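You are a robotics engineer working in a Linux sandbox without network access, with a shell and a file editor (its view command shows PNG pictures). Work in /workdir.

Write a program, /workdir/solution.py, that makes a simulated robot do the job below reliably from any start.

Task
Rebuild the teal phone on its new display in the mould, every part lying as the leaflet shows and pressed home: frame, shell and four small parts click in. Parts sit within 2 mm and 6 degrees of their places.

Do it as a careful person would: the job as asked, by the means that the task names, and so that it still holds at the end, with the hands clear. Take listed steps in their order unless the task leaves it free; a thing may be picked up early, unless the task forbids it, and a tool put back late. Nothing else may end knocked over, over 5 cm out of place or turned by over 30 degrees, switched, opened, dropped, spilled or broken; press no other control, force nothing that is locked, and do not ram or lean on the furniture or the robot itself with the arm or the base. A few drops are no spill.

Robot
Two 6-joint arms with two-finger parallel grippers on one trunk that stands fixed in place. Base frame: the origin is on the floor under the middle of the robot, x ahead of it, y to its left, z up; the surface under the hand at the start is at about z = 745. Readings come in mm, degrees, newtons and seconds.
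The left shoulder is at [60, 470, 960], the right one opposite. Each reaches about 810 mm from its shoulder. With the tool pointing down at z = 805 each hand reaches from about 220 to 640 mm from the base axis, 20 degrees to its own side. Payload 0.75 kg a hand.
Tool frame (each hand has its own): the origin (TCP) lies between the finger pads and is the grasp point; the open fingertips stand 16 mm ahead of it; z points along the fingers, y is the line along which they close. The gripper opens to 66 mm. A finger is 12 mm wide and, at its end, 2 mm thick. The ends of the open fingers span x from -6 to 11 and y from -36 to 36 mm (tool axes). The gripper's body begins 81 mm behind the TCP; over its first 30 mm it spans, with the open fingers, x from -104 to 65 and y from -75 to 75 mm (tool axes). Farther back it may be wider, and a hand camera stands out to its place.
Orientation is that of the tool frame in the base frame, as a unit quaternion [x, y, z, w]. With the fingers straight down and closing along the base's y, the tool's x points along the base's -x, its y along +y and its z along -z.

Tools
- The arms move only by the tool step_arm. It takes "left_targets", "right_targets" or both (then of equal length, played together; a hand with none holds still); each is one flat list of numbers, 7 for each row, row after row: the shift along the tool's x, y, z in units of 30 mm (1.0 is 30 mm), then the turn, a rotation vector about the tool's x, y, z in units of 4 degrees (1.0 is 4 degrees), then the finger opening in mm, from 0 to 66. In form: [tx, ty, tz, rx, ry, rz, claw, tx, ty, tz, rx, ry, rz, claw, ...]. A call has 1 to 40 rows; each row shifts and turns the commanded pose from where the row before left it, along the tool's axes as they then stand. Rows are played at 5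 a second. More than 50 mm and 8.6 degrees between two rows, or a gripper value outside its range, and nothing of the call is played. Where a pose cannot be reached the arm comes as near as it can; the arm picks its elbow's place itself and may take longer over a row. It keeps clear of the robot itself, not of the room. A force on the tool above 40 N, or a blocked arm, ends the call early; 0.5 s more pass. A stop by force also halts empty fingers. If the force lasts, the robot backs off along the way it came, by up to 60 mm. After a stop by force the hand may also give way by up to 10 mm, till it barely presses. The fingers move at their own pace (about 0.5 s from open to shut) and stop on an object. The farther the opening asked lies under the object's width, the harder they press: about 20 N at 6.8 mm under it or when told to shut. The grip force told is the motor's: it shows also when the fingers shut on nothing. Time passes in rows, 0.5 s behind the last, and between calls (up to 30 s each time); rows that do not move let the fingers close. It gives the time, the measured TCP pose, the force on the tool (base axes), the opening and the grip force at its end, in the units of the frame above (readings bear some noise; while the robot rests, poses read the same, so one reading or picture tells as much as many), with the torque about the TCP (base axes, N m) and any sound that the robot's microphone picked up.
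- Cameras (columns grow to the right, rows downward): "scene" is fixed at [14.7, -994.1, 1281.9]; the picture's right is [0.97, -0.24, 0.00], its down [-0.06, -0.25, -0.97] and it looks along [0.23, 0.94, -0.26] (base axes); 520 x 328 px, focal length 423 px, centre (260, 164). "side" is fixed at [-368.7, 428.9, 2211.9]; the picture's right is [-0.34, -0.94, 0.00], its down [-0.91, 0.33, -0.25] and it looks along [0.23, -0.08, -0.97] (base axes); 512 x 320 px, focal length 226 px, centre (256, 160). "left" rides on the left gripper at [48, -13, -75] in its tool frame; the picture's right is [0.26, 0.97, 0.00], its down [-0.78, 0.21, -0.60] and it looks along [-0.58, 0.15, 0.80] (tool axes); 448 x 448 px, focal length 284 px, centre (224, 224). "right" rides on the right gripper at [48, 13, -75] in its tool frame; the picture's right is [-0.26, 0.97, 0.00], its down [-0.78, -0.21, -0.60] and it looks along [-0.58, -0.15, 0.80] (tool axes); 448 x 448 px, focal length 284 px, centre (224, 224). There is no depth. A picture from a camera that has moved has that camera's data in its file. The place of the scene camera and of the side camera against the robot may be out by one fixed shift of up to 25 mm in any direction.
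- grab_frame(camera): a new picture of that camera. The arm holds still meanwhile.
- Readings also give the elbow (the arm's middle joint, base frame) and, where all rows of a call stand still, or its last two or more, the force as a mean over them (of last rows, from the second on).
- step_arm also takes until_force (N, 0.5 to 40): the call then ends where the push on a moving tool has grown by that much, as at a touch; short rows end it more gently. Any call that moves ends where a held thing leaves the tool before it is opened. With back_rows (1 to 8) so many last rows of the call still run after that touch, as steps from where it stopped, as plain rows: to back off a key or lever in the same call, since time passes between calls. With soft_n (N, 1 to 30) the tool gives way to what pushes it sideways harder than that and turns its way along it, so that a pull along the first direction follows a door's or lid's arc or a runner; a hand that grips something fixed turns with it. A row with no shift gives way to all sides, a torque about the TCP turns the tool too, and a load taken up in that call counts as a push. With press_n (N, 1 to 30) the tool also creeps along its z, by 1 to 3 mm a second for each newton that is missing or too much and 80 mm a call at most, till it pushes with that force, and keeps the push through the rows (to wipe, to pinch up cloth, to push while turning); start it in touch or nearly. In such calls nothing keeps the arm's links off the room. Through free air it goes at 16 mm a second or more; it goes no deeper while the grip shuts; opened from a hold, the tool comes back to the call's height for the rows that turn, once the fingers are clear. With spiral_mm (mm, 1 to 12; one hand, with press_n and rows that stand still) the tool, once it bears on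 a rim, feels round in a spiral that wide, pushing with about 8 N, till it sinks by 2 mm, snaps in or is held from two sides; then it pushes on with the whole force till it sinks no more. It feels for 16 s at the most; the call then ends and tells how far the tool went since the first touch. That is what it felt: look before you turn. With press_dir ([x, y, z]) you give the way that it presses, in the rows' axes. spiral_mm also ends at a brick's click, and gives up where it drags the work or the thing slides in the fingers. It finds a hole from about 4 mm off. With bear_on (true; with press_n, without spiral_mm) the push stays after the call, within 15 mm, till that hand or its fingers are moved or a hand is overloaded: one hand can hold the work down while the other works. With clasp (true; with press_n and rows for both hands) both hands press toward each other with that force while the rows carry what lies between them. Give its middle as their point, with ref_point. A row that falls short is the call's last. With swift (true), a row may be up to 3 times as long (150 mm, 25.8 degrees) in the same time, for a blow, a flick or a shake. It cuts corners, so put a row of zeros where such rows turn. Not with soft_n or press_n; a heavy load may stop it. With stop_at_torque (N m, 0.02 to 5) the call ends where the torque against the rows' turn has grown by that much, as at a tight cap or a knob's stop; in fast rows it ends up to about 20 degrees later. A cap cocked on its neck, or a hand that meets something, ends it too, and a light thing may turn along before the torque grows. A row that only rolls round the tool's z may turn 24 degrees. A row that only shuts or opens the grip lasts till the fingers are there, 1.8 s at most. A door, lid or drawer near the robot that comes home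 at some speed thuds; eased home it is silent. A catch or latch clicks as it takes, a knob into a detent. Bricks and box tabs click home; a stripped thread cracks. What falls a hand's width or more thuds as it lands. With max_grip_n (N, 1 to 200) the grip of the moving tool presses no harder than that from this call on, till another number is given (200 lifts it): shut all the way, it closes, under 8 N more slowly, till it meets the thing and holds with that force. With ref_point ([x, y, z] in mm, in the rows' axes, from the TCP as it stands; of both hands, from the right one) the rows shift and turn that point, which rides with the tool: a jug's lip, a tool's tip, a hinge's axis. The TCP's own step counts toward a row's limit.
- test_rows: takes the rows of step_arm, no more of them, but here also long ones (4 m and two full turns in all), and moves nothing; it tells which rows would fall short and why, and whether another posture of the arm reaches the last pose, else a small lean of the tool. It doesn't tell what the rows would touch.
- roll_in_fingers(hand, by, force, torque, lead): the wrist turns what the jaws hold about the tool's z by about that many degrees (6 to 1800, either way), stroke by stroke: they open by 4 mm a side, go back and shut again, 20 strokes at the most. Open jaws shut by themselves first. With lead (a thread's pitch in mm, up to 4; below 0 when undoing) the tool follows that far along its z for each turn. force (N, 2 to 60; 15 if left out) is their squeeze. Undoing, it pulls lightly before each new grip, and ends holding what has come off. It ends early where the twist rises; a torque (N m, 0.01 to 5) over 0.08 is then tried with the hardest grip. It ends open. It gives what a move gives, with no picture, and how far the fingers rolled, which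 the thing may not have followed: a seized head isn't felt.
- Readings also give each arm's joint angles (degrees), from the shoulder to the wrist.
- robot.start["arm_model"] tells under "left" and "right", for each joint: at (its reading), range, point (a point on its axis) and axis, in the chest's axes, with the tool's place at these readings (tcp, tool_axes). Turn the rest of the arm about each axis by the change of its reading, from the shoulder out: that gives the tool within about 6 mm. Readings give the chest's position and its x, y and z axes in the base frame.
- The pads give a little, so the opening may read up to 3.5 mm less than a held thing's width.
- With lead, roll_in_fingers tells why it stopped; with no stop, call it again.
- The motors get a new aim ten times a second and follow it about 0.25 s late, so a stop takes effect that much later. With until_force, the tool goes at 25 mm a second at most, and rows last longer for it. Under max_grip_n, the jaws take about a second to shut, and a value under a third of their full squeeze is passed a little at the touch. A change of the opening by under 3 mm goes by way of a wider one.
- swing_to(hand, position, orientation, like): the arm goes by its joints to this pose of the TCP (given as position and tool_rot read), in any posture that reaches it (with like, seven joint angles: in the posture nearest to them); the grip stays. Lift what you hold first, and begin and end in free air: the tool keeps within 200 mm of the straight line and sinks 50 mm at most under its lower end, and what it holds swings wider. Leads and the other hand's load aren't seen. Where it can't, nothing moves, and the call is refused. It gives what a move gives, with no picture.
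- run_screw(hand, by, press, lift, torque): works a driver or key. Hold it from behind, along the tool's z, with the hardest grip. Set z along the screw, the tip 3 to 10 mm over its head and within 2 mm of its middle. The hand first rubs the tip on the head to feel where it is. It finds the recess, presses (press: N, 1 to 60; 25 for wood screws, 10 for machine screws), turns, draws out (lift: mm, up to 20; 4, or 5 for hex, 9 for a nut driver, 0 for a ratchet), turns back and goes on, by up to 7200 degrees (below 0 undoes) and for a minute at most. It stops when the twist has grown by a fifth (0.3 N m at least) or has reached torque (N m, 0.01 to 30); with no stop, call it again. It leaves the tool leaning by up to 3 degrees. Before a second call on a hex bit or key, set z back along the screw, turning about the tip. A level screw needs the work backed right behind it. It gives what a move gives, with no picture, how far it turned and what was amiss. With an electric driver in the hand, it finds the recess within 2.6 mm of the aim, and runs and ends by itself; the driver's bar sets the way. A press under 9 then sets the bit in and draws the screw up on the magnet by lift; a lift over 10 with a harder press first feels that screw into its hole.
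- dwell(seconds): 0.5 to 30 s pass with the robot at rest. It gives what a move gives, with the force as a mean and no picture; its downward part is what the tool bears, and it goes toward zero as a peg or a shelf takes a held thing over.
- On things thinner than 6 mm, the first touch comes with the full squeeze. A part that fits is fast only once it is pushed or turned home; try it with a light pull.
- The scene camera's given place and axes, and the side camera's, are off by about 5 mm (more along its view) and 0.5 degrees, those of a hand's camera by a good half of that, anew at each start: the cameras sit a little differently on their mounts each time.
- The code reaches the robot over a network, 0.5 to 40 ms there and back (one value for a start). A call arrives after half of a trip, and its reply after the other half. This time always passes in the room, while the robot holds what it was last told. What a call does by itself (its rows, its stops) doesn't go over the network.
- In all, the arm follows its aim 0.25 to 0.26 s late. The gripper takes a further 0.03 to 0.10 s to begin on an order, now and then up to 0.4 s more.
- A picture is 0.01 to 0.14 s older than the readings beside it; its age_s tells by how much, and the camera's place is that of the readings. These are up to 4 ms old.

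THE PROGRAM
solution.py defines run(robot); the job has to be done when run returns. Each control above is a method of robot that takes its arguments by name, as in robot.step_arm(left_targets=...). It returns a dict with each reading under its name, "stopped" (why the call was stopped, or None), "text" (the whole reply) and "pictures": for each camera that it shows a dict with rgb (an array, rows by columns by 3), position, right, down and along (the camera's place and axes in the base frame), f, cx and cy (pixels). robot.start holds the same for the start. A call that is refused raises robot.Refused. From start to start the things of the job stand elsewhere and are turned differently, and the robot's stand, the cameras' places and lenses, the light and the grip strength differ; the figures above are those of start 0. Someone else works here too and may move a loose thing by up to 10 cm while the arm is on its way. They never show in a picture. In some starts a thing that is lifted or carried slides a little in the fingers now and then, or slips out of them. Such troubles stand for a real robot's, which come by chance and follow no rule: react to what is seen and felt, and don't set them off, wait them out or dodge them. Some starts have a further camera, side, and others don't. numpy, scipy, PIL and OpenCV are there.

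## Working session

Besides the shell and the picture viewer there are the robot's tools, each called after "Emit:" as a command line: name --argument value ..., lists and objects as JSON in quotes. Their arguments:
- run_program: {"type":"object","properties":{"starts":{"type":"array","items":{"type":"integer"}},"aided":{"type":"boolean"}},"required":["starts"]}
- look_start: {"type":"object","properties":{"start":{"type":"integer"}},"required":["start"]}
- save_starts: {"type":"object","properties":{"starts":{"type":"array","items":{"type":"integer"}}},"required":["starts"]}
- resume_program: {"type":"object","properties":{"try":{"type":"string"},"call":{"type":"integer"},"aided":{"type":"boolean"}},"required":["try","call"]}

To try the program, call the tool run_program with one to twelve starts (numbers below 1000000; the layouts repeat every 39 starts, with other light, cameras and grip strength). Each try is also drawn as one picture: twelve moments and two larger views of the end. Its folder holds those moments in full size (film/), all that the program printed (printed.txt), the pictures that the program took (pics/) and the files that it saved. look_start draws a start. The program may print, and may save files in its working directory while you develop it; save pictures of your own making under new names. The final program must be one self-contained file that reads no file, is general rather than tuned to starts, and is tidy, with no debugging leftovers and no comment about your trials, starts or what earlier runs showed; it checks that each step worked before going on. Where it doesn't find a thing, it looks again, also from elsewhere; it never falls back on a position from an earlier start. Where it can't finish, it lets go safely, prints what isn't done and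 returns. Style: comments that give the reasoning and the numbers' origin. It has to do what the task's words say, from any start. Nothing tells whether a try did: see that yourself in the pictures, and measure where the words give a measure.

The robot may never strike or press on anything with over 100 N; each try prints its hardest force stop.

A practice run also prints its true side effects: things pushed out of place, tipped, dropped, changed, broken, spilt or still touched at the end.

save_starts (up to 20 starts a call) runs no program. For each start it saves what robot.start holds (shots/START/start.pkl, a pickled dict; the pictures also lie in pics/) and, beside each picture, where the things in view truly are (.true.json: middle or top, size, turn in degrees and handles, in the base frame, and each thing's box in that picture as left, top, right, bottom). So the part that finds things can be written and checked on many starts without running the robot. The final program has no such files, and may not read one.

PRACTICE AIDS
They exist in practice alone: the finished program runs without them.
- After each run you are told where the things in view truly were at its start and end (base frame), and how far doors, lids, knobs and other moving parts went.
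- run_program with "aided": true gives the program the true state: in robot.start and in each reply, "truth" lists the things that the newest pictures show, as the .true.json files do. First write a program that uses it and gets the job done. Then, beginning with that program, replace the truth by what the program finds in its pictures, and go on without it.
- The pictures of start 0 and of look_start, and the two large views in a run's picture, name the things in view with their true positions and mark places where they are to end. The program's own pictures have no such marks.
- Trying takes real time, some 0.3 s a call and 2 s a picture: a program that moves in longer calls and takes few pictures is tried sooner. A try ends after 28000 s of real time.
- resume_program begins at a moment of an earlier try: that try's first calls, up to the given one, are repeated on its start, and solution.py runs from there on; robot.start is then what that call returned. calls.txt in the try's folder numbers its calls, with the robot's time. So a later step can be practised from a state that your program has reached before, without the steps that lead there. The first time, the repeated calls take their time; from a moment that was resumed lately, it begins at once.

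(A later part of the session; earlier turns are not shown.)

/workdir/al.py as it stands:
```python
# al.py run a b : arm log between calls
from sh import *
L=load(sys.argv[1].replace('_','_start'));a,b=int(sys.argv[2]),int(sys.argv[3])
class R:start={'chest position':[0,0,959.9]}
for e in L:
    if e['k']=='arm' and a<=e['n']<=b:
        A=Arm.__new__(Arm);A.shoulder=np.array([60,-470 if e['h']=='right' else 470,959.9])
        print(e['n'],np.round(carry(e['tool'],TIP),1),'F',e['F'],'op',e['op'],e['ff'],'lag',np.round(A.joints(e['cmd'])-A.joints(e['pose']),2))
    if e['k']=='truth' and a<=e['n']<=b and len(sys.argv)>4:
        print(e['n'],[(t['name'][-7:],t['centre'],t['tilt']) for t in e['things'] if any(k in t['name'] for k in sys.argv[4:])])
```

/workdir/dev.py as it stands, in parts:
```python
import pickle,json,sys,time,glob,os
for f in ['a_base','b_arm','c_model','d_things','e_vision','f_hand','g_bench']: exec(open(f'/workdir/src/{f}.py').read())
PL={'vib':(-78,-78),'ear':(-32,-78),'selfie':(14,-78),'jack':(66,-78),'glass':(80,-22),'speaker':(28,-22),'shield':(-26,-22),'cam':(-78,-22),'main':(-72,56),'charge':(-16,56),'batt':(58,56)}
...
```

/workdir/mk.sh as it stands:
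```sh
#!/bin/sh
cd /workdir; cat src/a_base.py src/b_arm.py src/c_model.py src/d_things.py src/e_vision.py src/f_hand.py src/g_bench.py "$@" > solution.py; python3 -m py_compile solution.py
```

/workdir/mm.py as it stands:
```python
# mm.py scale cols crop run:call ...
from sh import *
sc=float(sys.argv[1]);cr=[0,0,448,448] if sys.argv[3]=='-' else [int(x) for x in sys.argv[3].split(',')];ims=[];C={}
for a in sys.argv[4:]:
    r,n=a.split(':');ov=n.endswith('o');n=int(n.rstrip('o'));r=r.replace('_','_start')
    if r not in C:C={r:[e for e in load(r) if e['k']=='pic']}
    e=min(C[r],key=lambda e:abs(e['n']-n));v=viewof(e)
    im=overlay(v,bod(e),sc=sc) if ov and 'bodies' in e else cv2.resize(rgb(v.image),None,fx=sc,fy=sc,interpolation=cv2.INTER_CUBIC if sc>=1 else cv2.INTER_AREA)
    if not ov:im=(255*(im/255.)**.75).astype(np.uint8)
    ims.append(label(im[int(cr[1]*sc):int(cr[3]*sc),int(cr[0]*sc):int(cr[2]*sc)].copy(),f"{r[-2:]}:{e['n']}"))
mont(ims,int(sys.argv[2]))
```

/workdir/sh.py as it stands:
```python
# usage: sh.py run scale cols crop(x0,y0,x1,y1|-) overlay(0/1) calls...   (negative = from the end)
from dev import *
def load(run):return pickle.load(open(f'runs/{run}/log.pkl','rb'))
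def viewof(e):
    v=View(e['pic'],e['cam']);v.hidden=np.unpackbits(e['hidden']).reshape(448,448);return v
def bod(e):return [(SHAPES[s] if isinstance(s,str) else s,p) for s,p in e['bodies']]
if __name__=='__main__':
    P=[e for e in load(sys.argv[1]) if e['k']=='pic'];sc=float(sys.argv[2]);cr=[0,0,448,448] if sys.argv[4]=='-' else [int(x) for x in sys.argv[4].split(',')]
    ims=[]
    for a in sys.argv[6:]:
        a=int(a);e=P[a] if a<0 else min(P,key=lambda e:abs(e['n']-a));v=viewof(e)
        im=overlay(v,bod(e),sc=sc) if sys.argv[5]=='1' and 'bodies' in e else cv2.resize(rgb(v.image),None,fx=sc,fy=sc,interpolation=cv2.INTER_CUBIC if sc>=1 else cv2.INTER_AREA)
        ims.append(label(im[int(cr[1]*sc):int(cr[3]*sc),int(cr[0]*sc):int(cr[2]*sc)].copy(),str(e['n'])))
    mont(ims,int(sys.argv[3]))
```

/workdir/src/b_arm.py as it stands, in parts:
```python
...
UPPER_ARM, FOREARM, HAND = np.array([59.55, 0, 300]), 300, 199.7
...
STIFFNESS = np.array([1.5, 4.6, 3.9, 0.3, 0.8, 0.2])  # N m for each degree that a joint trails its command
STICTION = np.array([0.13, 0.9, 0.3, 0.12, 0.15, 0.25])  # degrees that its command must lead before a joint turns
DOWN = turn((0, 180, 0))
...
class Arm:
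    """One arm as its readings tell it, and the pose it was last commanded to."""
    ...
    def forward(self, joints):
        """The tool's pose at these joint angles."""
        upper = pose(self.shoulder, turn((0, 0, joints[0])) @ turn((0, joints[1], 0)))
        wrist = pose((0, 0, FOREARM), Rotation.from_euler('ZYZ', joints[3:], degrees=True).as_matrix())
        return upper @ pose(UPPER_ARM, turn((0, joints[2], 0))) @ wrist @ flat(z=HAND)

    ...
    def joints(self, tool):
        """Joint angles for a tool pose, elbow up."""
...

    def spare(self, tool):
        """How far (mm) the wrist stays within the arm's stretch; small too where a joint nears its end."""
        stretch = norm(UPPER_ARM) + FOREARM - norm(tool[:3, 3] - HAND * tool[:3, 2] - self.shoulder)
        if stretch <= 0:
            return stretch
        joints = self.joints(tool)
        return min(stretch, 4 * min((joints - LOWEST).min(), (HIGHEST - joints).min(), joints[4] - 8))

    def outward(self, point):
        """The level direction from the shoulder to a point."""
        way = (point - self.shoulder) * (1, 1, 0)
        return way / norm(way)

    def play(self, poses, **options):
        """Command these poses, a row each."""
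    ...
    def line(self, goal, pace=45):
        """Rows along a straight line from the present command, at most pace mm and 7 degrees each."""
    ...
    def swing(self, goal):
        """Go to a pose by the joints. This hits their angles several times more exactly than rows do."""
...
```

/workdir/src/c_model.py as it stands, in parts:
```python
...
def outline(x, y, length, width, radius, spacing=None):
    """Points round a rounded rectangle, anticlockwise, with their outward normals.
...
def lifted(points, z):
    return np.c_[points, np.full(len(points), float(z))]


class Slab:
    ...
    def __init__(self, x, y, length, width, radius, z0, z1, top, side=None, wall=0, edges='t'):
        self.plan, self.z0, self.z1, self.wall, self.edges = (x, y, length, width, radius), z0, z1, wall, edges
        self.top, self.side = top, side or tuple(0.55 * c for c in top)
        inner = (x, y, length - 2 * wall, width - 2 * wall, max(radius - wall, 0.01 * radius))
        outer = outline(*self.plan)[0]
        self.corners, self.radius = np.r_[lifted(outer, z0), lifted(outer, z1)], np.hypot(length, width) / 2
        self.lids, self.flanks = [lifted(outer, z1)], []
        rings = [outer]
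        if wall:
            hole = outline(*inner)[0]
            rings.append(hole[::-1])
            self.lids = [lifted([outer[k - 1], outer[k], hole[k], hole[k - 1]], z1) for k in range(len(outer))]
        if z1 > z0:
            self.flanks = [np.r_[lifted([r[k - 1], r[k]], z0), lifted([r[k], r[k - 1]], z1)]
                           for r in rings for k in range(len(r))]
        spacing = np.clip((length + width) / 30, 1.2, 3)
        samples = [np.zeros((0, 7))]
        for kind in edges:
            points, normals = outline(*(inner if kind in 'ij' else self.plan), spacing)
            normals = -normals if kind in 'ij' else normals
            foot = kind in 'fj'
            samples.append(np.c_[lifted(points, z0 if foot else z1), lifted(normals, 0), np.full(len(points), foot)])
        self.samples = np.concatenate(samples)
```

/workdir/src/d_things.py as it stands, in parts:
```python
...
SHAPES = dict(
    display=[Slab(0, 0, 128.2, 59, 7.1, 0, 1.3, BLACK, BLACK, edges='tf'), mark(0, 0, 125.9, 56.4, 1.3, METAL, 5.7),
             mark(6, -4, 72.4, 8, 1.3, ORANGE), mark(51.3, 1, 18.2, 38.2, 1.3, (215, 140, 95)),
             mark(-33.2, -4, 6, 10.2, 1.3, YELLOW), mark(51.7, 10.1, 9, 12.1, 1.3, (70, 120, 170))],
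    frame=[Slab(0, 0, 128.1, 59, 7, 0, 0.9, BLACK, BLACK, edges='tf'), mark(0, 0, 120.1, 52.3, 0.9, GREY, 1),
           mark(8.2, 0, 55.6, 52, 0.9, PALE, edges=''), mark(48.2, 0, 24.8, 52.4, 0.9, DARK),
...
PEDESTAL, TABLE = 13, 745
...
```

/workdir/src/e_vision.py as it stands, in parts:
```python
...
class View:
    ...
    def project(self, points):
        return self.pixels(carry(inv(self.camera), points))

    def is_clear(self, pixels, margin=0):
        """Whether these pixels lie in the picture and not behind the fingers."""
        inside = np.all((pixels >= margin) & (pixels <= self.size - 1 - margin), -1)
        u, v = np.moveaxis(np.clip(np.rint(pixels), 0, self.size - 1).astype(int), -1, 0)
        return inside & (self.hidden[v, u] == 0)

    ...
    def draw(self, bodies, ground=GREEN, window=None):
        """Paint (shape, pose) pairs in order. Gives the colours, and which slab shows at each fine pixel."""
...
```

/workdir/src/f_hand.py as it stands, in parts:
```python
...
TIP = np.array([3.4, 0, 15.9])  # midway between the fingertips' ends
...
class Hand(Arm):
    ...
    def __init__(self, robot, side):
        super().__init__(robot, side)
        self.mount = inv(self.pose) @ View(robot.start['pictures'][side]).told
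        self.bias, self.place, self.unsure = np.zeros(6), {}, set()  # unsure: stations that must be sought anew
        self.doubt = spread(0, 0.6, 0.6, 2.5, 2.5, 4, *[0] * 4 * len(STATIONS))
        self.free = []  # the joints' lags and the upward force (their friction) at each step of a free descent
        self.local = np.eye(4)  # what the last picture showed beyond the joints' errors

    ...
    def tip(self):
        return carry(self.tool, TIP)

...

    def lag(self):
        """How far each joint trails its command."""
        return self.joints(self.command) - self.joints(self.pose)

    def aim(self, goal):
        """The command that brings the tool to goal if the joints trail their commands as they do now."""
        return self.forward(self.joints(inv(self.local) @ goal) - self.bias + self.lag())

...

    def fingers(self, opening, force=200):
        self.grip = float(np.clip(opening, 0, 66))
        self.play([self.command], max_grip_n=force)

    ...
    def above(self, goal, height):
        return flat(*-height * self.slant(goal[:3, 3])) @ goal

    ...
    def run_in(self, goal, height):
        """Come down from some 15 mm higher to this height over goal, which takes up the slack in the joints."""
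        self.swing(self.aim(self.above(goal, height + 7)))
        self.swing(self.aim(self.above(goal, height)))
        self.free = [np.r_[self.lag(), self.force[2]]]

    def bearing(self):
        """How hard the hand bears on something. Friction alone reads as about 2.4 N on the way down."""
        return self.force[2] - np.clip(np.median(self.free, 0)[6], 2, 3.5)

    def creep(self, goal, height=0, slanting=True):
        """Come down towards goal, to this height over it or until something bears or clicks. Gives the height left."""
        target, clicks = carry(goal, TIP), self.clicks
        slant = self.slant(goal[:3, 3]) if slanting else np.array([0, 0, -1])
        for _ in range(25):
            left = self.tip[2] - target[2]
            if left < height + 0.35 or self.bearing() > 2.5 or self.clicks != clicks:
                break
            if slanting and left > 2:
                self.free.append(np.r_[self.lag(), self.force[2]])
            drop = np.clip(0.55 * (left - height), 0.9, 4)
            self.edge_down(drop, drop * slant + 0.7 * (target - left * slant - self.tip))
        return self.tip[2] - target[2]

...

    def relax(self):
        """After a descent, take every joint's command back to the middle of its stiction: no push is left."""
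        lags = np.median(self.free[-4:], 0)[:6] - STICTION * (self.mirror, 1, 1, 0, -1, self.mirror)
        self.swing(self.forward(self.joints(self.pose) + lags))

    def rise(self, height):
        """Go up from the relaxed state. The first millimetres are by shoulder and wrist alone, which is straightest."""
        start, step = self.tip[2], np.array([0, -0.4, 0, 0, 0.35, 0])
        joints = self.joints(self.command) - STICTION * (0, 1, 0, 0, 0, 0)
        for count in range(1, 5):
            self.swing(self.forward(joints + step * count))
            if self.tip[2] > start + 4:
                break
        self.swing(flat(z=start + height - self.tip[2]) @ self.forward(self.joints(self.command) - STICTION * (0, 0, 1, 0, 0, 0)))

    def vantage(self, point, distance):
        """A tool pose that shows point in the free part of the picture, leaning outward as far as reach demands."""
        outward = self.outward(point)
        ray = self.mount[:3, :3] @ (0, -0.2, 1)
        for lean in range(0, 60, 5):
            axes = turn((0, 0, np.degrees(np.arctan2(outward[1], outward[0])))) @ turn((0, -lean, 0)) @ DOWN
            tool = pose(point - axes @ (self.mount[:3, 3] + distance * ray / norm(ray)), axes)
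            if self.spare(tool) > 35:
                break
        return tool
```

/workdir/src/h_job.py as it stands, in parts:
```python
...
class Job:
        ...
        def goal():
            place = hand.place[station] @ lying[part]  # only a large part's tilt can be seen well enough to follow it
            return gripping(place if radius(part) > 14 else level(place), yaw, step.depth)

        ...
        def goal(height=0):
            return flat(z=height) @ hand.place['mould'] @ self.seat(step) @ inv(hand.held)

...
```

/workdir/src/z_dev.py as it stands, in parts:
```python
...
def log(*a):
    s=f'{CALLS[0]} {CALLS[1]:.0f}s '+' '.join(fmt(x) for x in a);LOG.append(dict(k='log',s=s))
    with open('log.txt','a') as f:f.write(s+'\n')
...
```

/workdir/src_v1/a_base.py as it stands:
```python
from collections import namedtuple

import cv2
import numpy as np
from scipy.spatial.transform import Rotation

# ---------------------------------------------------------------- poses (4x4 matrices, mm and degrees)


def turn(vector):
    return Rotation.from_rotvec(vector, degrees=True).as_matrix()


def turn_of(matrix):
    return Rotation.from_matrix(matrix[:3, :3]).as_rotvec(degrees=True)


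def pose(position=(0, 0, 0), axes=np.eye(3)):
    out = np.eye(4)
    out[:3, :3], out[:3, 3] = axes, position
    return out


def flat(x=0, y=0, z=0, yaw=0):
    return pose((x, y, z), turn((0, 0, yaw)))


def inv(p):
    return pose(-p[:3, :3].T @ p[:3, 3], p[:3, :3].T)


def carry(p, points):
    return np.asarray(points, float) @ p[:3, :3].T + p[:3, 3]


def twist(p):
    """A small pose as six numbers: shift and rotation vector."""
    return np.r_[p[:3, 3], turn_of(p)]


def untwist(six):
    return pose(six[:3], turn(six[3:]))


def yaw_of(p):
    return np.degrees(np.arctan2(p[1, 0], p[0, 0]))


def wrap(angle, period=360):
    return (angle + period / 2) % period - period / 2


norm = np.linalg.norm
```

View /workdir/v/a.png

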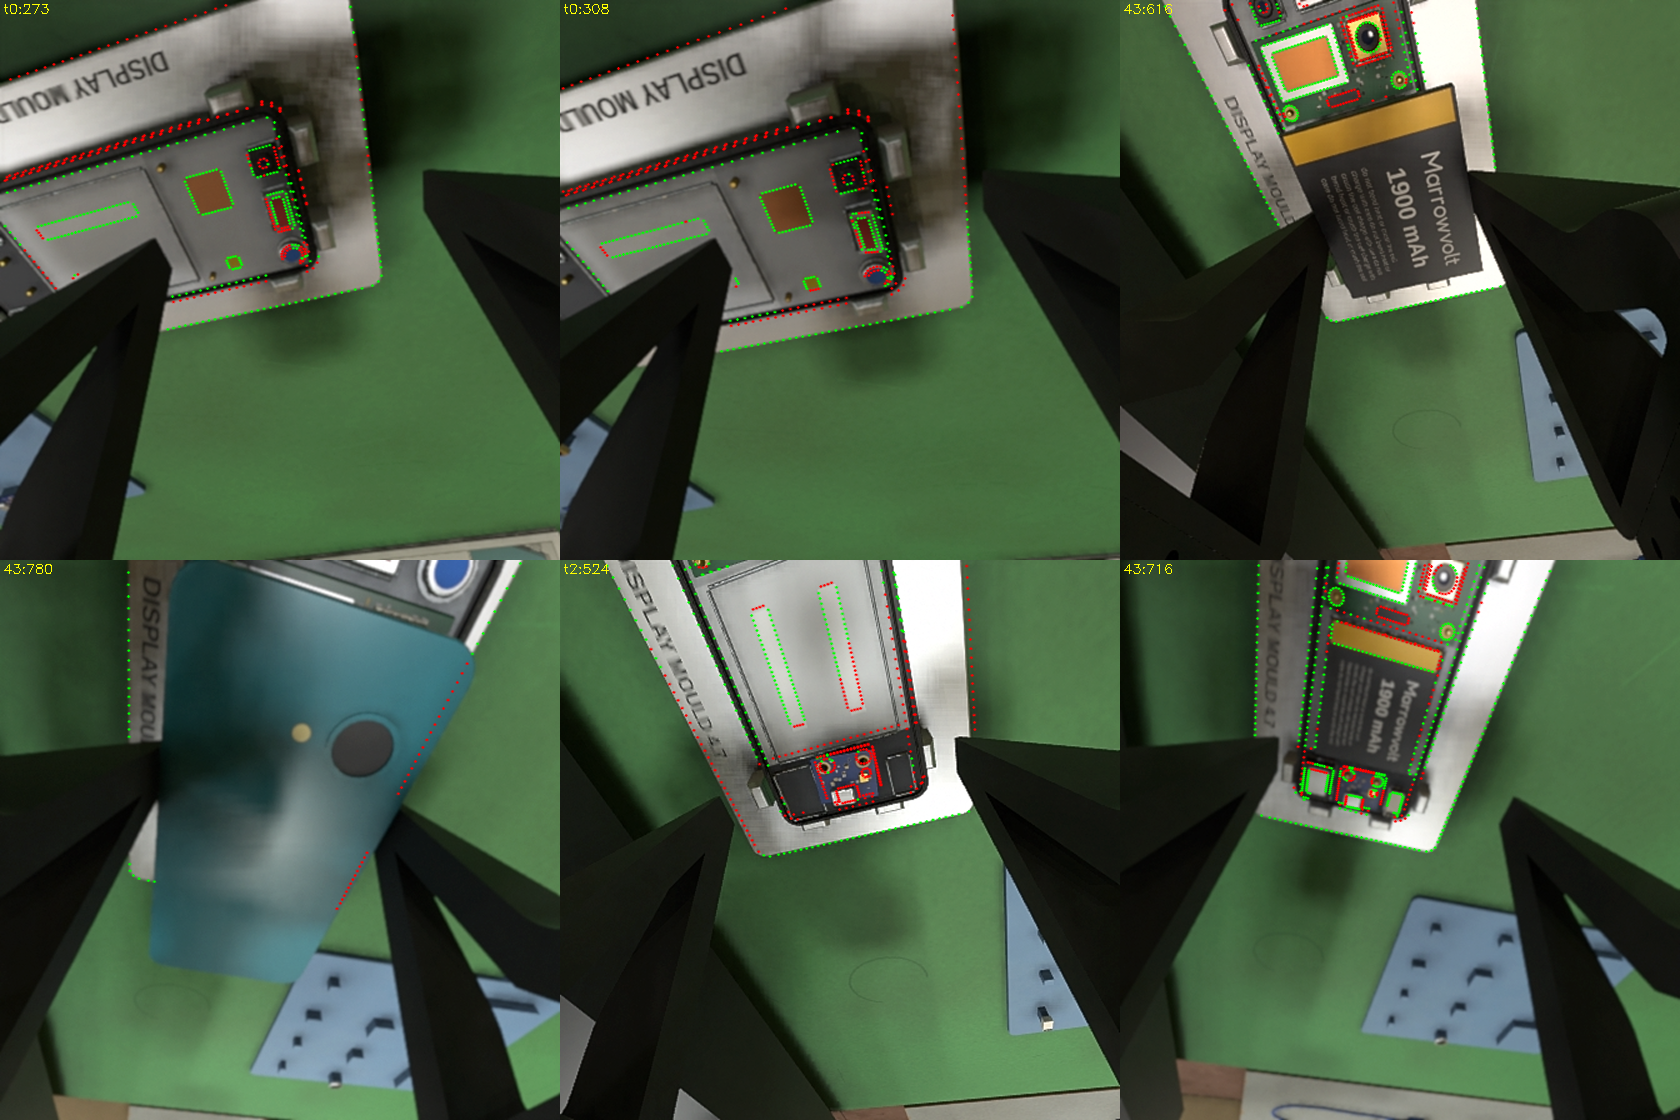

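```bash
cd /workdir; python3 mm.py 4 2 110,40,310,230 028_0:273o 028_0:273 028_44:290o 028_44:290; grep -E "^(25[0-9]|26[0-9]|27[0-9]) " runs/028_start0/log.txt | cut -c1-170
```

```text
250 259s fix modules 9 0.85 313 [-0.00 0.10 0.16 0.04 0.06 0.03] sd [0.03 0.05 0.10 0.09 0.04 0.03]
250 259s gripped -0.40 -0.66 0.50 1.14
254 264s fix mould 5 0.65 362 [-0.14 -0.02 0.28 -0.02 -0.24 -0.01] sd [0.09 0.08 0.11 0.08 0.11 0.04]
254 264s measure ear 0.43 9 [0.01 -0.36 -0.08 0.40 0.01 -0.00]
254 264s measure ear 0.50 12 [0.02 -0.84 0.67 -0.25 0.01 0.00]
257 266s fix mould 9 0.61 251 [0.07 -0.24 0.45 0.22 0.03 0.04] sd [0.05 0.04 0.10 0.08 0.13 0.04]
257 266s measure ear 0.57 13 [0.03 0.50 0.16 0.17 0.02 0.00]
257 266s measure ear 0.70 16 [-0.00 -0.11 1.15 9.07 -0.00 -0.00]
263 271s at lead ear [-0.04 0.23 1.19] 2.30
264 272s down [-0.04 0.23 0.99] 2.70
265 272s   push [-0.40 0.58 -0.21] 4.10
266 273s relaxed [-0.36 0.58 -0.01] -2.00
267 273s fix mould 9 0.58 206 [0.10 0.28 0.33 0.24 0.12 0.01] sd [0.04 0.03 0.08 0.08 0.13 0.05]
267 273s measure ear 0.40 10 [0.06 0.08 0.05 0.04 0.04 0.02]
267 273s measure ear 0.68 17 [-0.00 -0.35 1.43 6.00 -0.01 0.03]
267 273s seen [0.00 0.49 -0.05] T [289.0, 18.0, 773.0] yaw -88.0 tilt 5 [770.0, 775.0]
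273 278s fix mould 9 0.54 270 [0.20 -0.38 0.39 0.12 -0.48 -0.02] sd [0.06 0.07 0.11 0.08 0.08 0.05]
273 278s TROUBLE ear Trouble the mould is not where it was
276 282s sight mould 0.79 [291.9 -34.3 745.0] -84.00
276 282s fix mould 16 0.93 660 [-8.94 1.58 -0.61 0.13 -0.34 -3.96] sd [0.37 0.37 0.27 0.09 0.10 0.06]
278 284s fix mould 5 0.86 645 [0.13 -0.55 -0.78 0.22 -0.50 0.06] sd [0.21 0.21 0.18 0.08 0.09 0.05]
```

View /workdir/v/a.png

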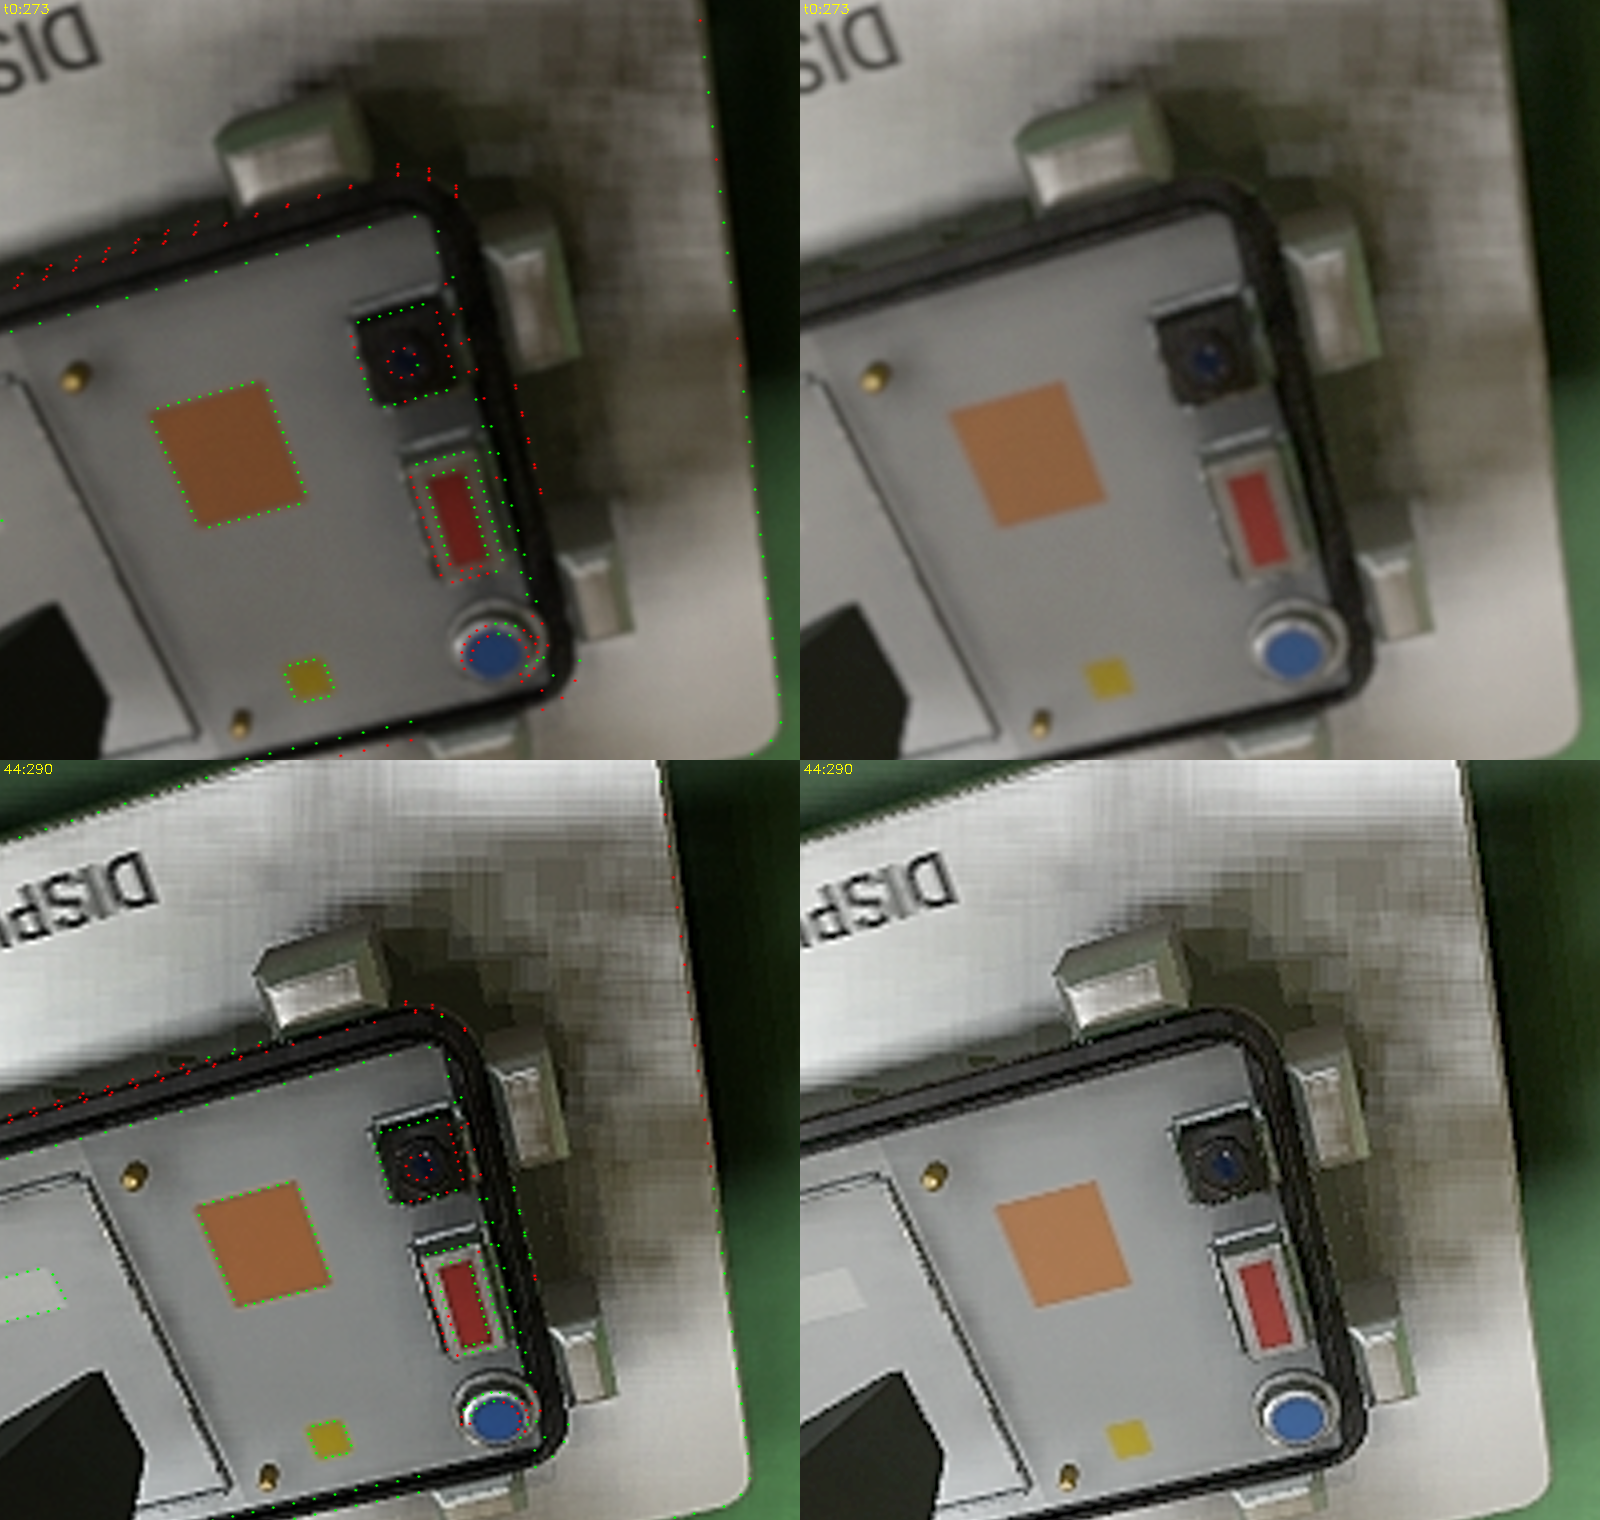

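```bash
cd /workdir
cat > t.py <<'E'
from sh import *
rows={}
for run in sorted(glob.glob('runs/028_*')):
    L=[e for e in load(run[5:]) if e['k']=='arm']
    for side in('left','right'):
        A=Arm.__new__(Arm);A.shoulder=np.array([60,-470 if side=='right' else 470,959.9])
        E=[e for e in L if e['h']==side];R=[]
        for a,b in zip(E,E[1:]):
            try:qa,qb,qc=A.joints(a['pose']),A.joints(b['pose']),A.joints(b['cmd'])
            except Trouble:continue
            if np.abs(b['F']).max()>9 or norm(b['pose'][:3,3]-a['pose'][:3,3])>40:continue
            out=A.outward(b['pose'][:3,3]);w=b['pose'][:3,3]-HAND*b['pose'][:3,2]
            R.append(np.r_[qb-qa,qc-qb,(w-A.shoulder)@out,np.sin(np.radians(qb[1]+11)),np.sin(np.radians(qb[1]+qb[2])),b['pose'][:3,2]@out,b['pose'][:3,0]@out,b['pose'][:3,0]@np.cross((0,0,1),out)])
        rows[run[-2:],side]=np.array(R)
for j in range(6):
    print('joint',j)
    allr=np.concatenate(list(rows.values()));m=np.abs(allr[:,j])>0.35
    def X(r):return np.c_[np.sign(r[:,j]),np.ones(len(r)),r[:,13:18]]
    c=np.linalg.lstsq(X(allr[m]),allr[m,6+j],rcond=None)[0];print(' all',m.sum(),c,'rms',np.std(allr[m,6+j]-X(allr[m])@c).round(2))
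    if j in(0,1,2,4):
      s=''
      for k,r in rows.items():
        m=np.abs(r[:,j])>0.35
        if m.sum()<12:continue
        res=r[m,6+j]-X(r[m])[:,1:]@c[1:];d=np.linalg.lstsq(X(r[m])[:,:2],res,rcond=None)[0]
        s+=f' {k[0]}{k[1][0]}:{d[0]:.2f}/{d[1]:+.2f}~{np.std(res-X(r[m])[:,:2]@d):.2f}'
      print(s)
E
python3 t.py
```

```text
joint 0
 all 166 [ 0.17 -0.41 -1.53  1.8  -2.47  0.06 -0.01] rms 0.29
 t2r:0.11/+0.02~0.14 40r:0.16/-0.03~0.11 42r:0.17/+0.04~0.12 43r:0.15/+0.03~0.11 44r:0.20/-0.02~0.11
joint 1
 all 647 [ 0.93 -1.07 -7.45  6.44  1.04 -0.22  0.1 ] rms 0.93
 t0l:0.92/-0.02~0.21 t0r:0.90/-0.08~0.25 t2l:0.86/-0.07~0.23 t2r:1.25/+0.25~2.49 26l:0.96/-0.02~0.28 26r:0.77/+0.09~0.34 29l:0.87/-0.10~0.30 40l:0.90/+0.02~0.18 40r:0.95/+0.05~0.27 42l:0.89/+0.01~0.23 42r:0.92/-0.03~0.25 43l:0.91/-0.05~0.30 43r:0.87/-0.05~0.25 44l:0.86/+0.06~0.29 44r:0.90/-0.04~0.27
joint 2
 all 970 [ 0.3   0.64  2.86 -3.68 -1.59  0.1  -0.07] rms 1.18
 t0l:0.28/+0.05~0.32 t0r:0.34/-0.01~0.19 12l:0.12/+0.15~0.37 t2l:0.29/+0.13~0.28 t2r:0.84/-0.44~3.19 26l:0.12/+0.07~0.29 26r:0.12/+0.13~0.27 29l:0.23/-0.00~0.25 31l:0.22/+0.13~0.22 40l:0.29/+0.08~0.26 40r:0.29/-0.03~0.29 42l:0.26/+0.04~0.21 42r:0.25/+0.05~0.25 43l:0.11/+0.27~0.35 43r:0.27/+0.04~0.21 44l:0.23/-0.12~0.24 44r:0.22/+0.02~0.22
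joint 3
 all 123 [ 0.06 -0.15 -0.41  0.5   0.82 -0.03 -0.03] rms 0.2
joint 4
 all 1323 [ 0.1  -0.42 -0.97  1.3   0.8  -0.02  0.01] rms 0.42
 t0l:0.09/-0.08~0.33 t0r:0.13/+0.06~0.27 12l:0.20/-0.05~0.26 t2l:0.14/-0.11~0.18 t2r:0.23/+0.05~0.99 26l:0.02/-0.03~0.24 26r:0.02/+0.04~0.23 29l:0.07/+0.03~0.24 31l:0.07/-0.07~0.19 40l:0.14/-0.02~0.29 40r:0.07/+0.03~0.25 42l:0.15/+0.00~0.19 42r:0.09/-0.02~0.23 43l:0.13/-0.07~0.33 43r:0.05/+0.00~0.21 44l:0.04/+0.07~0.23 44r:0.11/-0.03~0.24
joint 5
 all 334 [ 0.26 -0.86 -6.95  7.15  1.01 -0.47  0.26] rms 3.5
```

```bash
cd /workdir; python3 - <<'E'
s=open('t.py').read().split('for j in range(6):')[0]
s+='''
allr=np.concatenate(list(rows.values()))
for j,cols in((0,[]),(1,[13,14,15,16]),(1,[13,14,15]),(2,[14,15,16]),(2,[14,15]),(3,[17]),(4,[15,16]),(4,[15]),(5,[])):
    m=np.abs(allr[:,j])>0.5;r=allr[m];X=np.c_[np.sign(r[:,j]),r[:,cols]];y=r[:,6+j];w=np.ones(len(y))
    for _ in range(20):
        c=np.linalg.lstsq(X*w[:,None],y*w,rcond=None)[0];res=y-X@c;w=1/np.sqrt(1+(res/.3)**2)
    print(j,cols,m.sum(),c,'mad',(1.48*np.median(np.abs(res))).round(2),np.percentile(np.abs(res),95).round(2))
print(allr[:,13:18].min(0),allr[:,13:18].max(0))
'''
open('t.py','w').write(s)
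E
python3 t.py; python3 al.py 028_43 640 662 | cut -c1-150
```

```text
0 [] 116 [0.11] mad 0.11 0.48
1 [13, 14, 15, 16] 467 [ 0.87 -1.65  0.06 -0.06 -0.04] mad 0.16 0.34
1 [13, 14, 15] 467 [ 0.86 -1.57  0.01 -0.04] mad 0.15 0.33
2 [14, 15, 16] 747 [ 0.31 -0.44  0.05 -0.01] mad 0.21 0.49
2 [14, 15] 747 [ 0.32 -0.44  0.04] mad 0.21 0.48
3 [17] 70 [ 0.08 -0.03] mad 0.15 0.37
4 [15, 16] 1117 [ 0.15 -0.21  0.03] mad 0.26 0.48
4 [15] 1117 [ 0.15 -0.35] mad 0.27 0.47
5 [] 241 [0.1] mad 0.25 0.5
[ 0.08  0.48 -0.07 -1.   -0.99] [0.96 0.99 0.6  0.97 1.  ]
640 [ 325.1 -420.8  935.6] F [ 2.9  0.3 -2.5] op 66.2 0.1 lag [-0.14 -0.98 -0.88  0.2   0.29  0.08]
641 [498.9 308.8 796.2] F [-0.2  0.3  2.6] op 29.7 0.0 lag [ 0.21 -0.68  0.54 -0.06 -0.59  0.18]
643 [490.8 311.1 776.4] F [ 0.9 -0.2  1.9] op 29.7 0.0 lag [-0.13 -0.25  0.08 -0.15 -0.42 -0.02]
644 [488.2 307.7 767.7] F [ 0.6 -0.4  2.9] op 29.7 0.0 lag [-0.17 -0.23 -0.02 -0.15 -0.29 -0.09]
645 [487.4 307.  763.2] F [ 1.1 -0.4  3.1] op 29.7 0.1 lag [-0.17 -0.32  0.02 -0.21 -0.14 -0.06]
646 [484.9 306.4 759.1] F [ 0.2 -0.6  1.9] op 29.7 0.1 lag [-0.12 -0.27 -0.1  -0.21 -0.07 -0.  ]
647 [483.6 306.6 755.5] F [1.3 0.7 2.3] op 29.7 0.0 lag [-0.17 -0.2  -0.14 -0.21 -0.1  -0.05]
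648 [482.2 305.7 751.5] F [ 0.6 -0.4  2.8] op 29.7 0.0 lag [-0.11 -0.2  -0.14 -0.22 -0.1   0.01]
649 [481.9 305.7 749.2] F [ 0.3  0.5 10.6] op 29.3 0.0 lag [-0.15 -0.14  0.07 -0.22 -0.37 -0.02]
650 [481.8 305.6 749.4] F [ 1.8 -0.7 -1.1] op 29.6 0.0 lag [ 0.   -1.1  -0.44 -0.22  0.04  0.24]
651 [482.6 305.4 749.3] F [-2.2  0.8  1.7] op 29.7 0.7 lag [-0.02 -1.09 -0.49 -0.2   0.34  0.21]
652 [462.2 310.9 749.6] F [ 8.2 -2.3  8.4] op 29.7 0.0 lag [-0.22 -1.51  0.45 -0.18  1.47 -0.4 ]
653 [462.1 310.8 749.7] F [ 3.1 -1.  -0.9] op 29.7 0.1 lag [ 0.02 -1.08 -0.45 -0.21  0.03  0.14]
654 [462.2 310.7 749.8] F [ 0.5 -0.1 -1. ] op 29.8 0.0 lag [ 0.03 -1.08 -0.41 -0.21 -0.    0.15]
655 [462.6 310.4 753.9] F [ 3.7 -1.6 -4.5] op 29.7 0.1 lag [-0.03 -1.82 -0.45  0.01  0.02 -0.17]
656 [465.4 309.6 789.7] F [ 0.5 -0.8 -4.4] op 29.7 0.1 lag [-0.02 -1.88 -0.61  0.02  0.19 -0.17]
657 [407.3 326.6 959.1] F [ 6.2 -2.7 -0.3] op 65.3 0.0 lag [-0.16 -1.73 -0.02 -0.03  0.31  0.27]
659 [441.4 320.3 886.7] F [-5.7  2.3  0.9] op 65.3 0.1 lag [ 0.44 -0.47 -0.85 -0.16  0.1   0.55]
661 [301.  -43.3 830.2] F [-5.6 10.2 -0.2] op 65.3 0.1 lag [-0.14  0.53 -2.74  0.22  1.32 -0.1 ]
```

```bash
cd /workdir; rm -rf src_v2; cp -r src src_v2; python3 - <<'E'
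import re
def sub(f,a,b,n=1):
    s=open(f).read();assert s.count(a)>=1,(f,a);open(f,'w').write(s.replace(a,b) if n==0 else s.replace(a,b,n))
sub('src/a_base.py','from scipy.spatial.transform','from scipy import sparse\nfrom scipy.spatial.transform')
sub('src/a_base.py','from scipy import sparse\n','from scipy.sparse import coo_matrix, csgraph\n')
sub('src/b_arm.py','STICTION = np.array([0.13, 0.9, 0.3, 0.12, 0.15, 0.25])','STICTION = np.array([0.13, 0.87, 0.3, 0.1, 0.15, 0.15])')
sub('src/b_arm.py','''    def spare(self, tool):''','''    def weightless(self, joints):
        """The command that holds the joints at these angles with no help from their friction."""
        upper, fore, hand = np.sin(np.radians([joints[1] + 11, joints[1] + joints[2], joints[1] + joints[2] + joints[4]]))
        return joints - (0, 1.6 * upper, 0.42 * fore, 0, 0.3 * hand, 0)  # degrees that each link sags when level

    def spare(self, tool):''')
s=open('src/f_hand.py').read()
a=s.index('    def lag(self):');b=s.index('    def fingers(self')
s=s[:a]+'''    def aim(self, goal, start=None):
        """The command that brings the tool to goal: each joint leads by its friction, the way it turns from start."""
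        joints = self.joints(inv(self.local) @ goal)
        way = joints - self.joints(inv(self.local) @ (self.tool if start is None else start))
        return self.forward(self.weightless(joints - self.bias) + STICTION * np.clip(way / 0.1, -1, 1))

    def go(self, goal):
        self.swing(self.aim(goal))

    def travel(self, goal, clear=TABLE + 110, pace=45, **options):
        """Go to a pose far off, keeping the fingertips at least this high on the way."""
        command, start, rows = self.command, self.tool, []
        for stop in (flat(z=max(0, clear - self.tip[2])) @ start, flat(z=max(0, clear - carry(goal, TIP)[2])) @ goal, goal):
            if norm(twist(inv(start) @ stop)) > 1e-6:
                rows += self.line(self.aim(stop, start), pace)
                self.command, start = rows[-1], stop
        self.command = command
        self.play(rows + rows[-1:], **options)

'''+s[b:]
s=s.replace('''        self.swing(self.aim(self.above(goal, height + 7)))
        self.swing(self.aim(self.above(goal, height)))
        self.free = [np.r_[self.lag(), self.force[2]]]''','''        self.go(self.above(goal, height + 7))
        self.go(self.above(goal, height))
        self.free = [self.force[2]]''')
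s=s.replace("np.median(self.free, 0)[6]","np.median(self.free)").replace("self.free.append(np.r_[self.lag(), self.force[2]])","self.free.append(self.force[2])")
s=s.replace("# the joints' lags and the upward force (their friction) at each step of a free descent","# the upward force read (the joints' friction) at each step of a free descent")
a=s.index('    def relax(self):');b=s.index('    def rise(self')
s=s[:a]+'''    def relax(self):
        """Take every joint's command back to the middle of its stiction: the hand stays, and no push is left."""
        self.swing(self.forward(self.weightless(self.joints(self.pose))))

'''+s[b:]
s=s.replace("ray = self.mount[:3, :3] @ (0, -0.2, 1)","ray = self.mount[:3, :3] @ (0, -0.3, 1)")
open('src/f_hand.py','w').write(s)
sub('src/c_model.py','''        self.samples = np.concatenate(samples)
''','''        self.samples = np.concatenate(samples)

    def covers(self, points):
        x, y, length, width, radius = self.plan
        beyond = np.abs(points - (x, y)) - (length / 2 - radius, width / 2 - radius)
        distance = norm(np.maximum(beyond, 0), axis=-1) + np.minimum(beyond.max(-1), 0) - radius
        return (distance <= 0) & (distance > -(self.wall or np.inf))

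''')
E
cat > src/g_relief.py <<'E'

# ---------------------------------------------------------------- the lie of the land


def lattice(length, width, spacing):
    """Points spread evenly over a rectangle round the origin."""
    x, y = ((np.arange(n) + 0.5) / n * side - side / 2 for side in (length, width) for n in [max(1, round(side / spacing))])
    return np.stack(np.meshgrid(x, y, indexing='ij'), -1).reshape(-1, 2)


class Relief:
    """How high things stand on the table, on a grid of millimetres."""

    CORNER, SIZE = np.array([100, -640]), np.array([700, 1280])

    def __init__(self, bodies, table):
        self.heights, self.table = np.full(self.SIZE, table, np.float32), table
        lids = [carry(place, lid) for slabs, place in bodies for slab in slabs for lid in slab.lids]
        for lid in sorted(lids, key=lambda lid: lid[:, 2].mean()):
            corners_ = np.rint((lid[:, :2] - self.CORNER)[:, ::-1] * 16).astype(np.int32)
            cv2.fillConvexPoly(self.heights, corners_, float(lid[:, 2].mean()), shift=4)
        self.sure = cv2.erode(self.heights, np.ones((3, 3)))  # without the doubtful millimetre along each edge

    def cell(self, points):
        return tuple(np.moveaxis(np.clip(np.rint(points[..., :2] - self.CORNER), 0, self.SIZE - 1).astype(int), -1, 0))

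    def at(self, points):
        return self.heights[self.cell(points)]

    def under(self, part, place, margin):
        """The heights under a part and so far round it."""
        return self.at(carry(place, lifted(lattice(*np.add(SHAPES[part][0].plan[2:4], 2 * margin), 1.5), 0)))

    def route(self, part, start, goal, shoulder):
        """Points about 4 mm apart from start to goal, keeping off edges where the part would tip over if it slipped."""
        coarse = cv2.dilate(self.heights, np.ones((5, 5)))[::4, ::4]
        size, n = np.add(SHAPES[part][0].plan[2:4], 12), 2 * int(radius(part) / 4) + 7
        yaw = yaw_of(start) + wrap(yaw_of(goal) - yaw_of(start), 180) / 2
        local = carry(flat(yaw=-yaw), lifted(lattice(4 * n, 4 * n, 4), 0))[:, :2].reshape(n, n, 2)
        inside = np.all(np.abs(local) < size / 2, -1)
        cost = np.ones(coarse.shape)
        for k in range(2):
            one, other = (cv2.dilate(coarse, np.uint8(inside & (side * local[..., k] >= 0))) for side in (-1, 1))
            cost += (10 * (one - other) / size[k]) ** 2
        points = np.indices(cost.shape).reshape(2, -1).T * 4 + self.CORNER
        stretch = max(norm(end[:2, 3] - shoulder[:2]) for end in (start, goal))
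        cost = cost.ravel() + np.maximum(norm(points - shoulder[:2], axis=1) - stretch - 5, 0)
        cells = np.arange(cost.size).reshape(coarse.shape)[2:-2, 2:-2].ravel()
        hops = np.array([(0, 1), (1, 0), (1, 1), (1, -1), (1, 2), (2, 1), (1, -2), (2, -1)])
        here, there = np.tile(cells, len(hops)), (cells + (hops @ (coarse.shape[1], 1))[:, None]).ravel()
        graph = coo_matrix(((cost[here] + cost[there]) * norm(points[here] - points[there], axis=1), (here, there)), (cost.size,) * 2)
        first, last = (norm(points - end[:2, 3], axis=1).argmin() for end in (start, goal))
        onward, way = csgraph.dijkstra(graph, False, last, True)[1], [first]
        while way[-1] != last:
            way.append(onward[way[-1]])
        return np.r_[[start[:2, 3]], points[way[1:-1]], [goal[:2, 3]]]


def along(route, count):
    """So many points evenly along a route, from its first to its last."""
    gone = np.r_[0, np.cumsum(norm(np.diff(route, axis=0), axis=1))]
    return np.array([np.interp(np.linspace(0, gone[-1], count), gone, line) for line in route.T]).T


def length_of(route):
    return norm(np.diff(route, axis=0), axis=1).sum()


# ---------------------------------------------------------------- finding a part that may lie any way up


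def tones(image):
    """Colours as two hues and a brightness, on log scales, so that light and shade change only the last."""
    logs = 2 * np.log(image)
    return np.stack([logs[..., 0] - logs[..., 1], logs[..., 2] - logs[..., 1], logs.mean(-1)], -1)


def likelihood(seen, expected, deviations):
    return np.exp(-0.5 * (((seen - expected) / deviations) ** 2).sum(-1)) / np.prod(deviations, -1)


class Stray:
    """Weighs poses of a part by how much better its colours explain the pictures than what was there without it."""

    def __init__(self, part, relief):
        self.part, self.relief, self.views, body = part, relief, [], SHAPES[part][0]
        spacing = np.sqrt(np.prod(body.plan[2:4]) / np.clip(20 * body.radius, 100, 300))
        plan = lattice(*body.plan[2:4], spacing)
        plan = plan[body.covers(plan)]
        top = np.array([(slab.z1, *slab.top) for slab in SHAPES[part]])
        top = top[np.max([k * slab.covers(plan) for k, slab in enumerate(SHAPES[part])], 0)]
        faces = [(np.c_[plan, top[:, 0]], (0, 0, spacing ** 2), top[:, 1:]), (lifted(plan, 0), (0, 0, -spacing ** 2), body.top)]
        rim, normals = outline(*body.plan, spacing)
        layers = int(np.ceil(body.z1 / spacing / 1.5))
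        faces += [(lifted(rim, (k + 0.5) / layers * body.z1), lifted(normals, 0) * spacing * body.z1 / layers, body.side)
                  for k in range(layers)]
        self.points, self.areas, colours = (np.concatenate([np.broadcast_to(face[k], face[0].shape) for face in faces]) for k in range(3))
        self.areas = self.areas / (len(plan) * spacing ** 2)
        self.colours, self.kinds = np.unique(colours, axis=0, return_inverse=True)
        self.middle, self.random = np.array([0, 0, body.z1 / 2]), np.random.default_rng(0)

    def add(self, view, bodies, before=None):
        """Take in a picture, with the known things in it and perhaps an earlier picture from the same place."""
        seen, drawn = tones(view.image), tones(view.draw(bodies)[0])
        seen -= np.median((seen - drawn)[view.hidden == 0], 0)  # the light's colour and strength
        anything, shaded = likelihood(seen, (0, 0, 4.3), (0.5, 0.5, 1)), (0.17, 0.17, 0.55)
        other = 0.5 * likelihood(seen, drawn, shaded) + 0.5 * anything
        if before is not None:
            grid = np.moveaxis(np.indices(view.hidden.shape)[::-1], 0, -1)
            rays = np.dstack([(grid - view.centre) / view.focal, np.ones(view.hidden.shape)]) @ view.camera[:3, :3].T
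            ground = view.camera[:3, 3] + rays * (view.camera[2, 3] - self.relief.table - 15) / np.maximum(-rays[..., 2:], 0.05)
            pixels = before.project(ground).astype(np.float32)
            now, then = (tones(cv2.GaussianBlur(image, (0, 0), 0.8)) for image in (view.image, cv2.remap(
                before.image, pixels, None, cv2.INTER_LINEAR, borderMode=cv2.BORDER_REPLICATE)))
            same = likelihood(now, then, 0.04 + 0.25 * cv2.morphologyEx(then, cv2.MORPH_GRADIENT, np.ones((3, 3))))
            shadow = likelihood(now, then - (0, 0, 0.3), (0.08, 0.08, 0.35))
            other = np.where(before.is_clear(pixels, 2), 0.9 * same + 0.07 * shadow + 0.03 * anything, other)
        odds = np.array([np.log((0.85 * likelihood(seen, tones(np.sqrt(colour + 12.0)), shaded) + 0.15 * anything) / other)
                         for colour in self.colours])
        self.views.append((view, np.pad(np.clip(odds, -3, 5) * (view.hidden == 0), ((0, 0), (1, 1), (1, 1))).astype(np.float32)))

    def weigh(self, places, axes):
        """Let parts with their middles over these places down till they touch. Gives the middles and the scores."""
        offsets, areas = (rows @ axes.transpose(0, 2, 1) for rows in (self.points - self.middle, self.areas))
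        level = offsets + lifted(places[:, :2], 0)[:, None]
        middles = np.c_[places[:, :2], (self.relief.sure[self.relief.cell(level)] - offsets[..., 2]).max(1)]
        scores = -0.5 * (middles[:, 2] - self.relief.at(middles)) / np.sqrt(radius(self.part))  # things come to rest low
        for view, odds in self.views:
            rays = offsets + (middles - view.camera[:3, 3])[:, None]
            u, v = np.moveaxis(np.clip(view.pixels(rays @ view.camera[:3, :3]) + 1.5, 0, view.size + 1).astype(int), -1, 0)
            shown = np.maximum(-(areas * rays).sum(2), 0) / norm(rays[:, :1], axis=2)
            scores += (shown * odds[self.kinds.ravel(), v, u]).sum(1)
        return middles, scores

    def guesses(self, centres, reach):
        """The best poses within reach of any of these points, each with its score; no two alike, the best one first."""
        size, random, body = radius(self.part), self.random, SHAPES[self.part][0]
        places = np.concatenate([lattice(2 * reach, 2 * reach, min(size / 3, reach / 8)) + centre[:2] for centre in centres])
        places, promise = np.c_[places, self.relief.at(places) + body.z1], 0
        for view, odds in self.views:
            across = int(min(body.plan[2:4]) * view.focal / (view.camera[2, 3] - self.relief.table)) | 1
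            u, v = np.clip(view.project(places) + 1.5, 0, view.size + 1).astype(int).T
            promise += cv2.blur(odds.max(0), (across, across))[v, u]
        places = random.choice(places[np.argsort(-promise)[:150]], 1500)
        # Most parts land face up; some turn over, and a stout one may stay on its side.
        rolls = random.choice([0, 0, 180, 90 * (body.z1 > 2.4 and size < 14)], len(places))
        axes = Rotation.from_euler('ZXZ', np.c_[random.uniform(0, 360, len(places)), rolls, 90 * random.integers(0, 4, len(places))], degrees=True).as_matrix()
        places, scores = self.weigh(places, axes)
        for stride, count in zip(np.geomspace(1, 0.04, 22), np.geomspace(300, 24, 22).astype(int)):
            best = np.argsort(-scores)[:count]
            tries = np.repeat(best, 8)
            steps = stride * random.normal(size=(len(tries), 6)) * (random.random((len(tries), 6)) < 0.5)
            tried = turn(steps[:, 3:] * (12, 12, 25)) @ axes[tries]
            moved, gained = self.weigh(places[tries] + steps[:, :3] * (1 + size / 4), tried)
            pick = gained.reshape(-1, 8).argmax(1) + 8 * np.arange(count)
            better = gained[pick] > scores[best]
            for old, new in ((places, moved), (axes, tried), (scores, gained)):
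                old[best[better]] = new[pick[better]]
        found = []
        for k in np.argsort(-scores):
            guess = pose(places[k], axes[k]) @ pose(-self.middle)
            if len(found) < 4 and all(norm((guess - other)[:2, 3]) > size or guess[:3, 2] @ other[:3, 2] < 0.5 for _, other in found):
                found.append((scores[k], guess))
        return found
E
sed -i 's/src\/g_bench.py/src\/g_relief.py src\/g_bench.py/' mk.sh; sed -i "s/'f_hand','g_bench'/'f_hand','g_relief','g_bench'/" dev.py
grep -E "TROUBLE|STRAY|guess|close|STUCK" runs/028_start26/log.txt runs/028_start12/log.txt runs/028_start31/log.txt runs/029_*/log.txt | grep -E "TROUBLE|STRAY|STUCK" | cut -c6-190
```

```text
028_start26/log.txt:235 259s TROUBLE selfie Astray [289.7 11.1 808.8]
028_start26/log.txt:272 350s STUCK Stuck('the selfie camera was not found')
028_start12/log.txt:90 101s TROUBLE display Astray [326.5 33.4 803.3]
028_start12/log.txt:117 167s STUCK Stuck('the display was not found')
028_start31/log.txt:88 102s TROUBLE display Astray [353.9 78.8 804.1]
028_start31/log.txt:113 162s STUCK Stuck('the display was not found')
029_start26/log.txt:155 170s TROUBLE frame Astray [319.6 -19.0 810.4]
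029_start26/log.txt:156 170s STUCK Stuck('astray')
029_start29/log.txt:90 105s TROUBLE display Astray [308.1 0.69 799.0]
029_start29/log.txt:91 106s STUCK Stuck('astray')
029_start42/log.txt:91 104s TROUBLE display Astray [368.8 216.7 799.9]
029_start42/log.txt:92 104s STUCK Stuck('astray')
```

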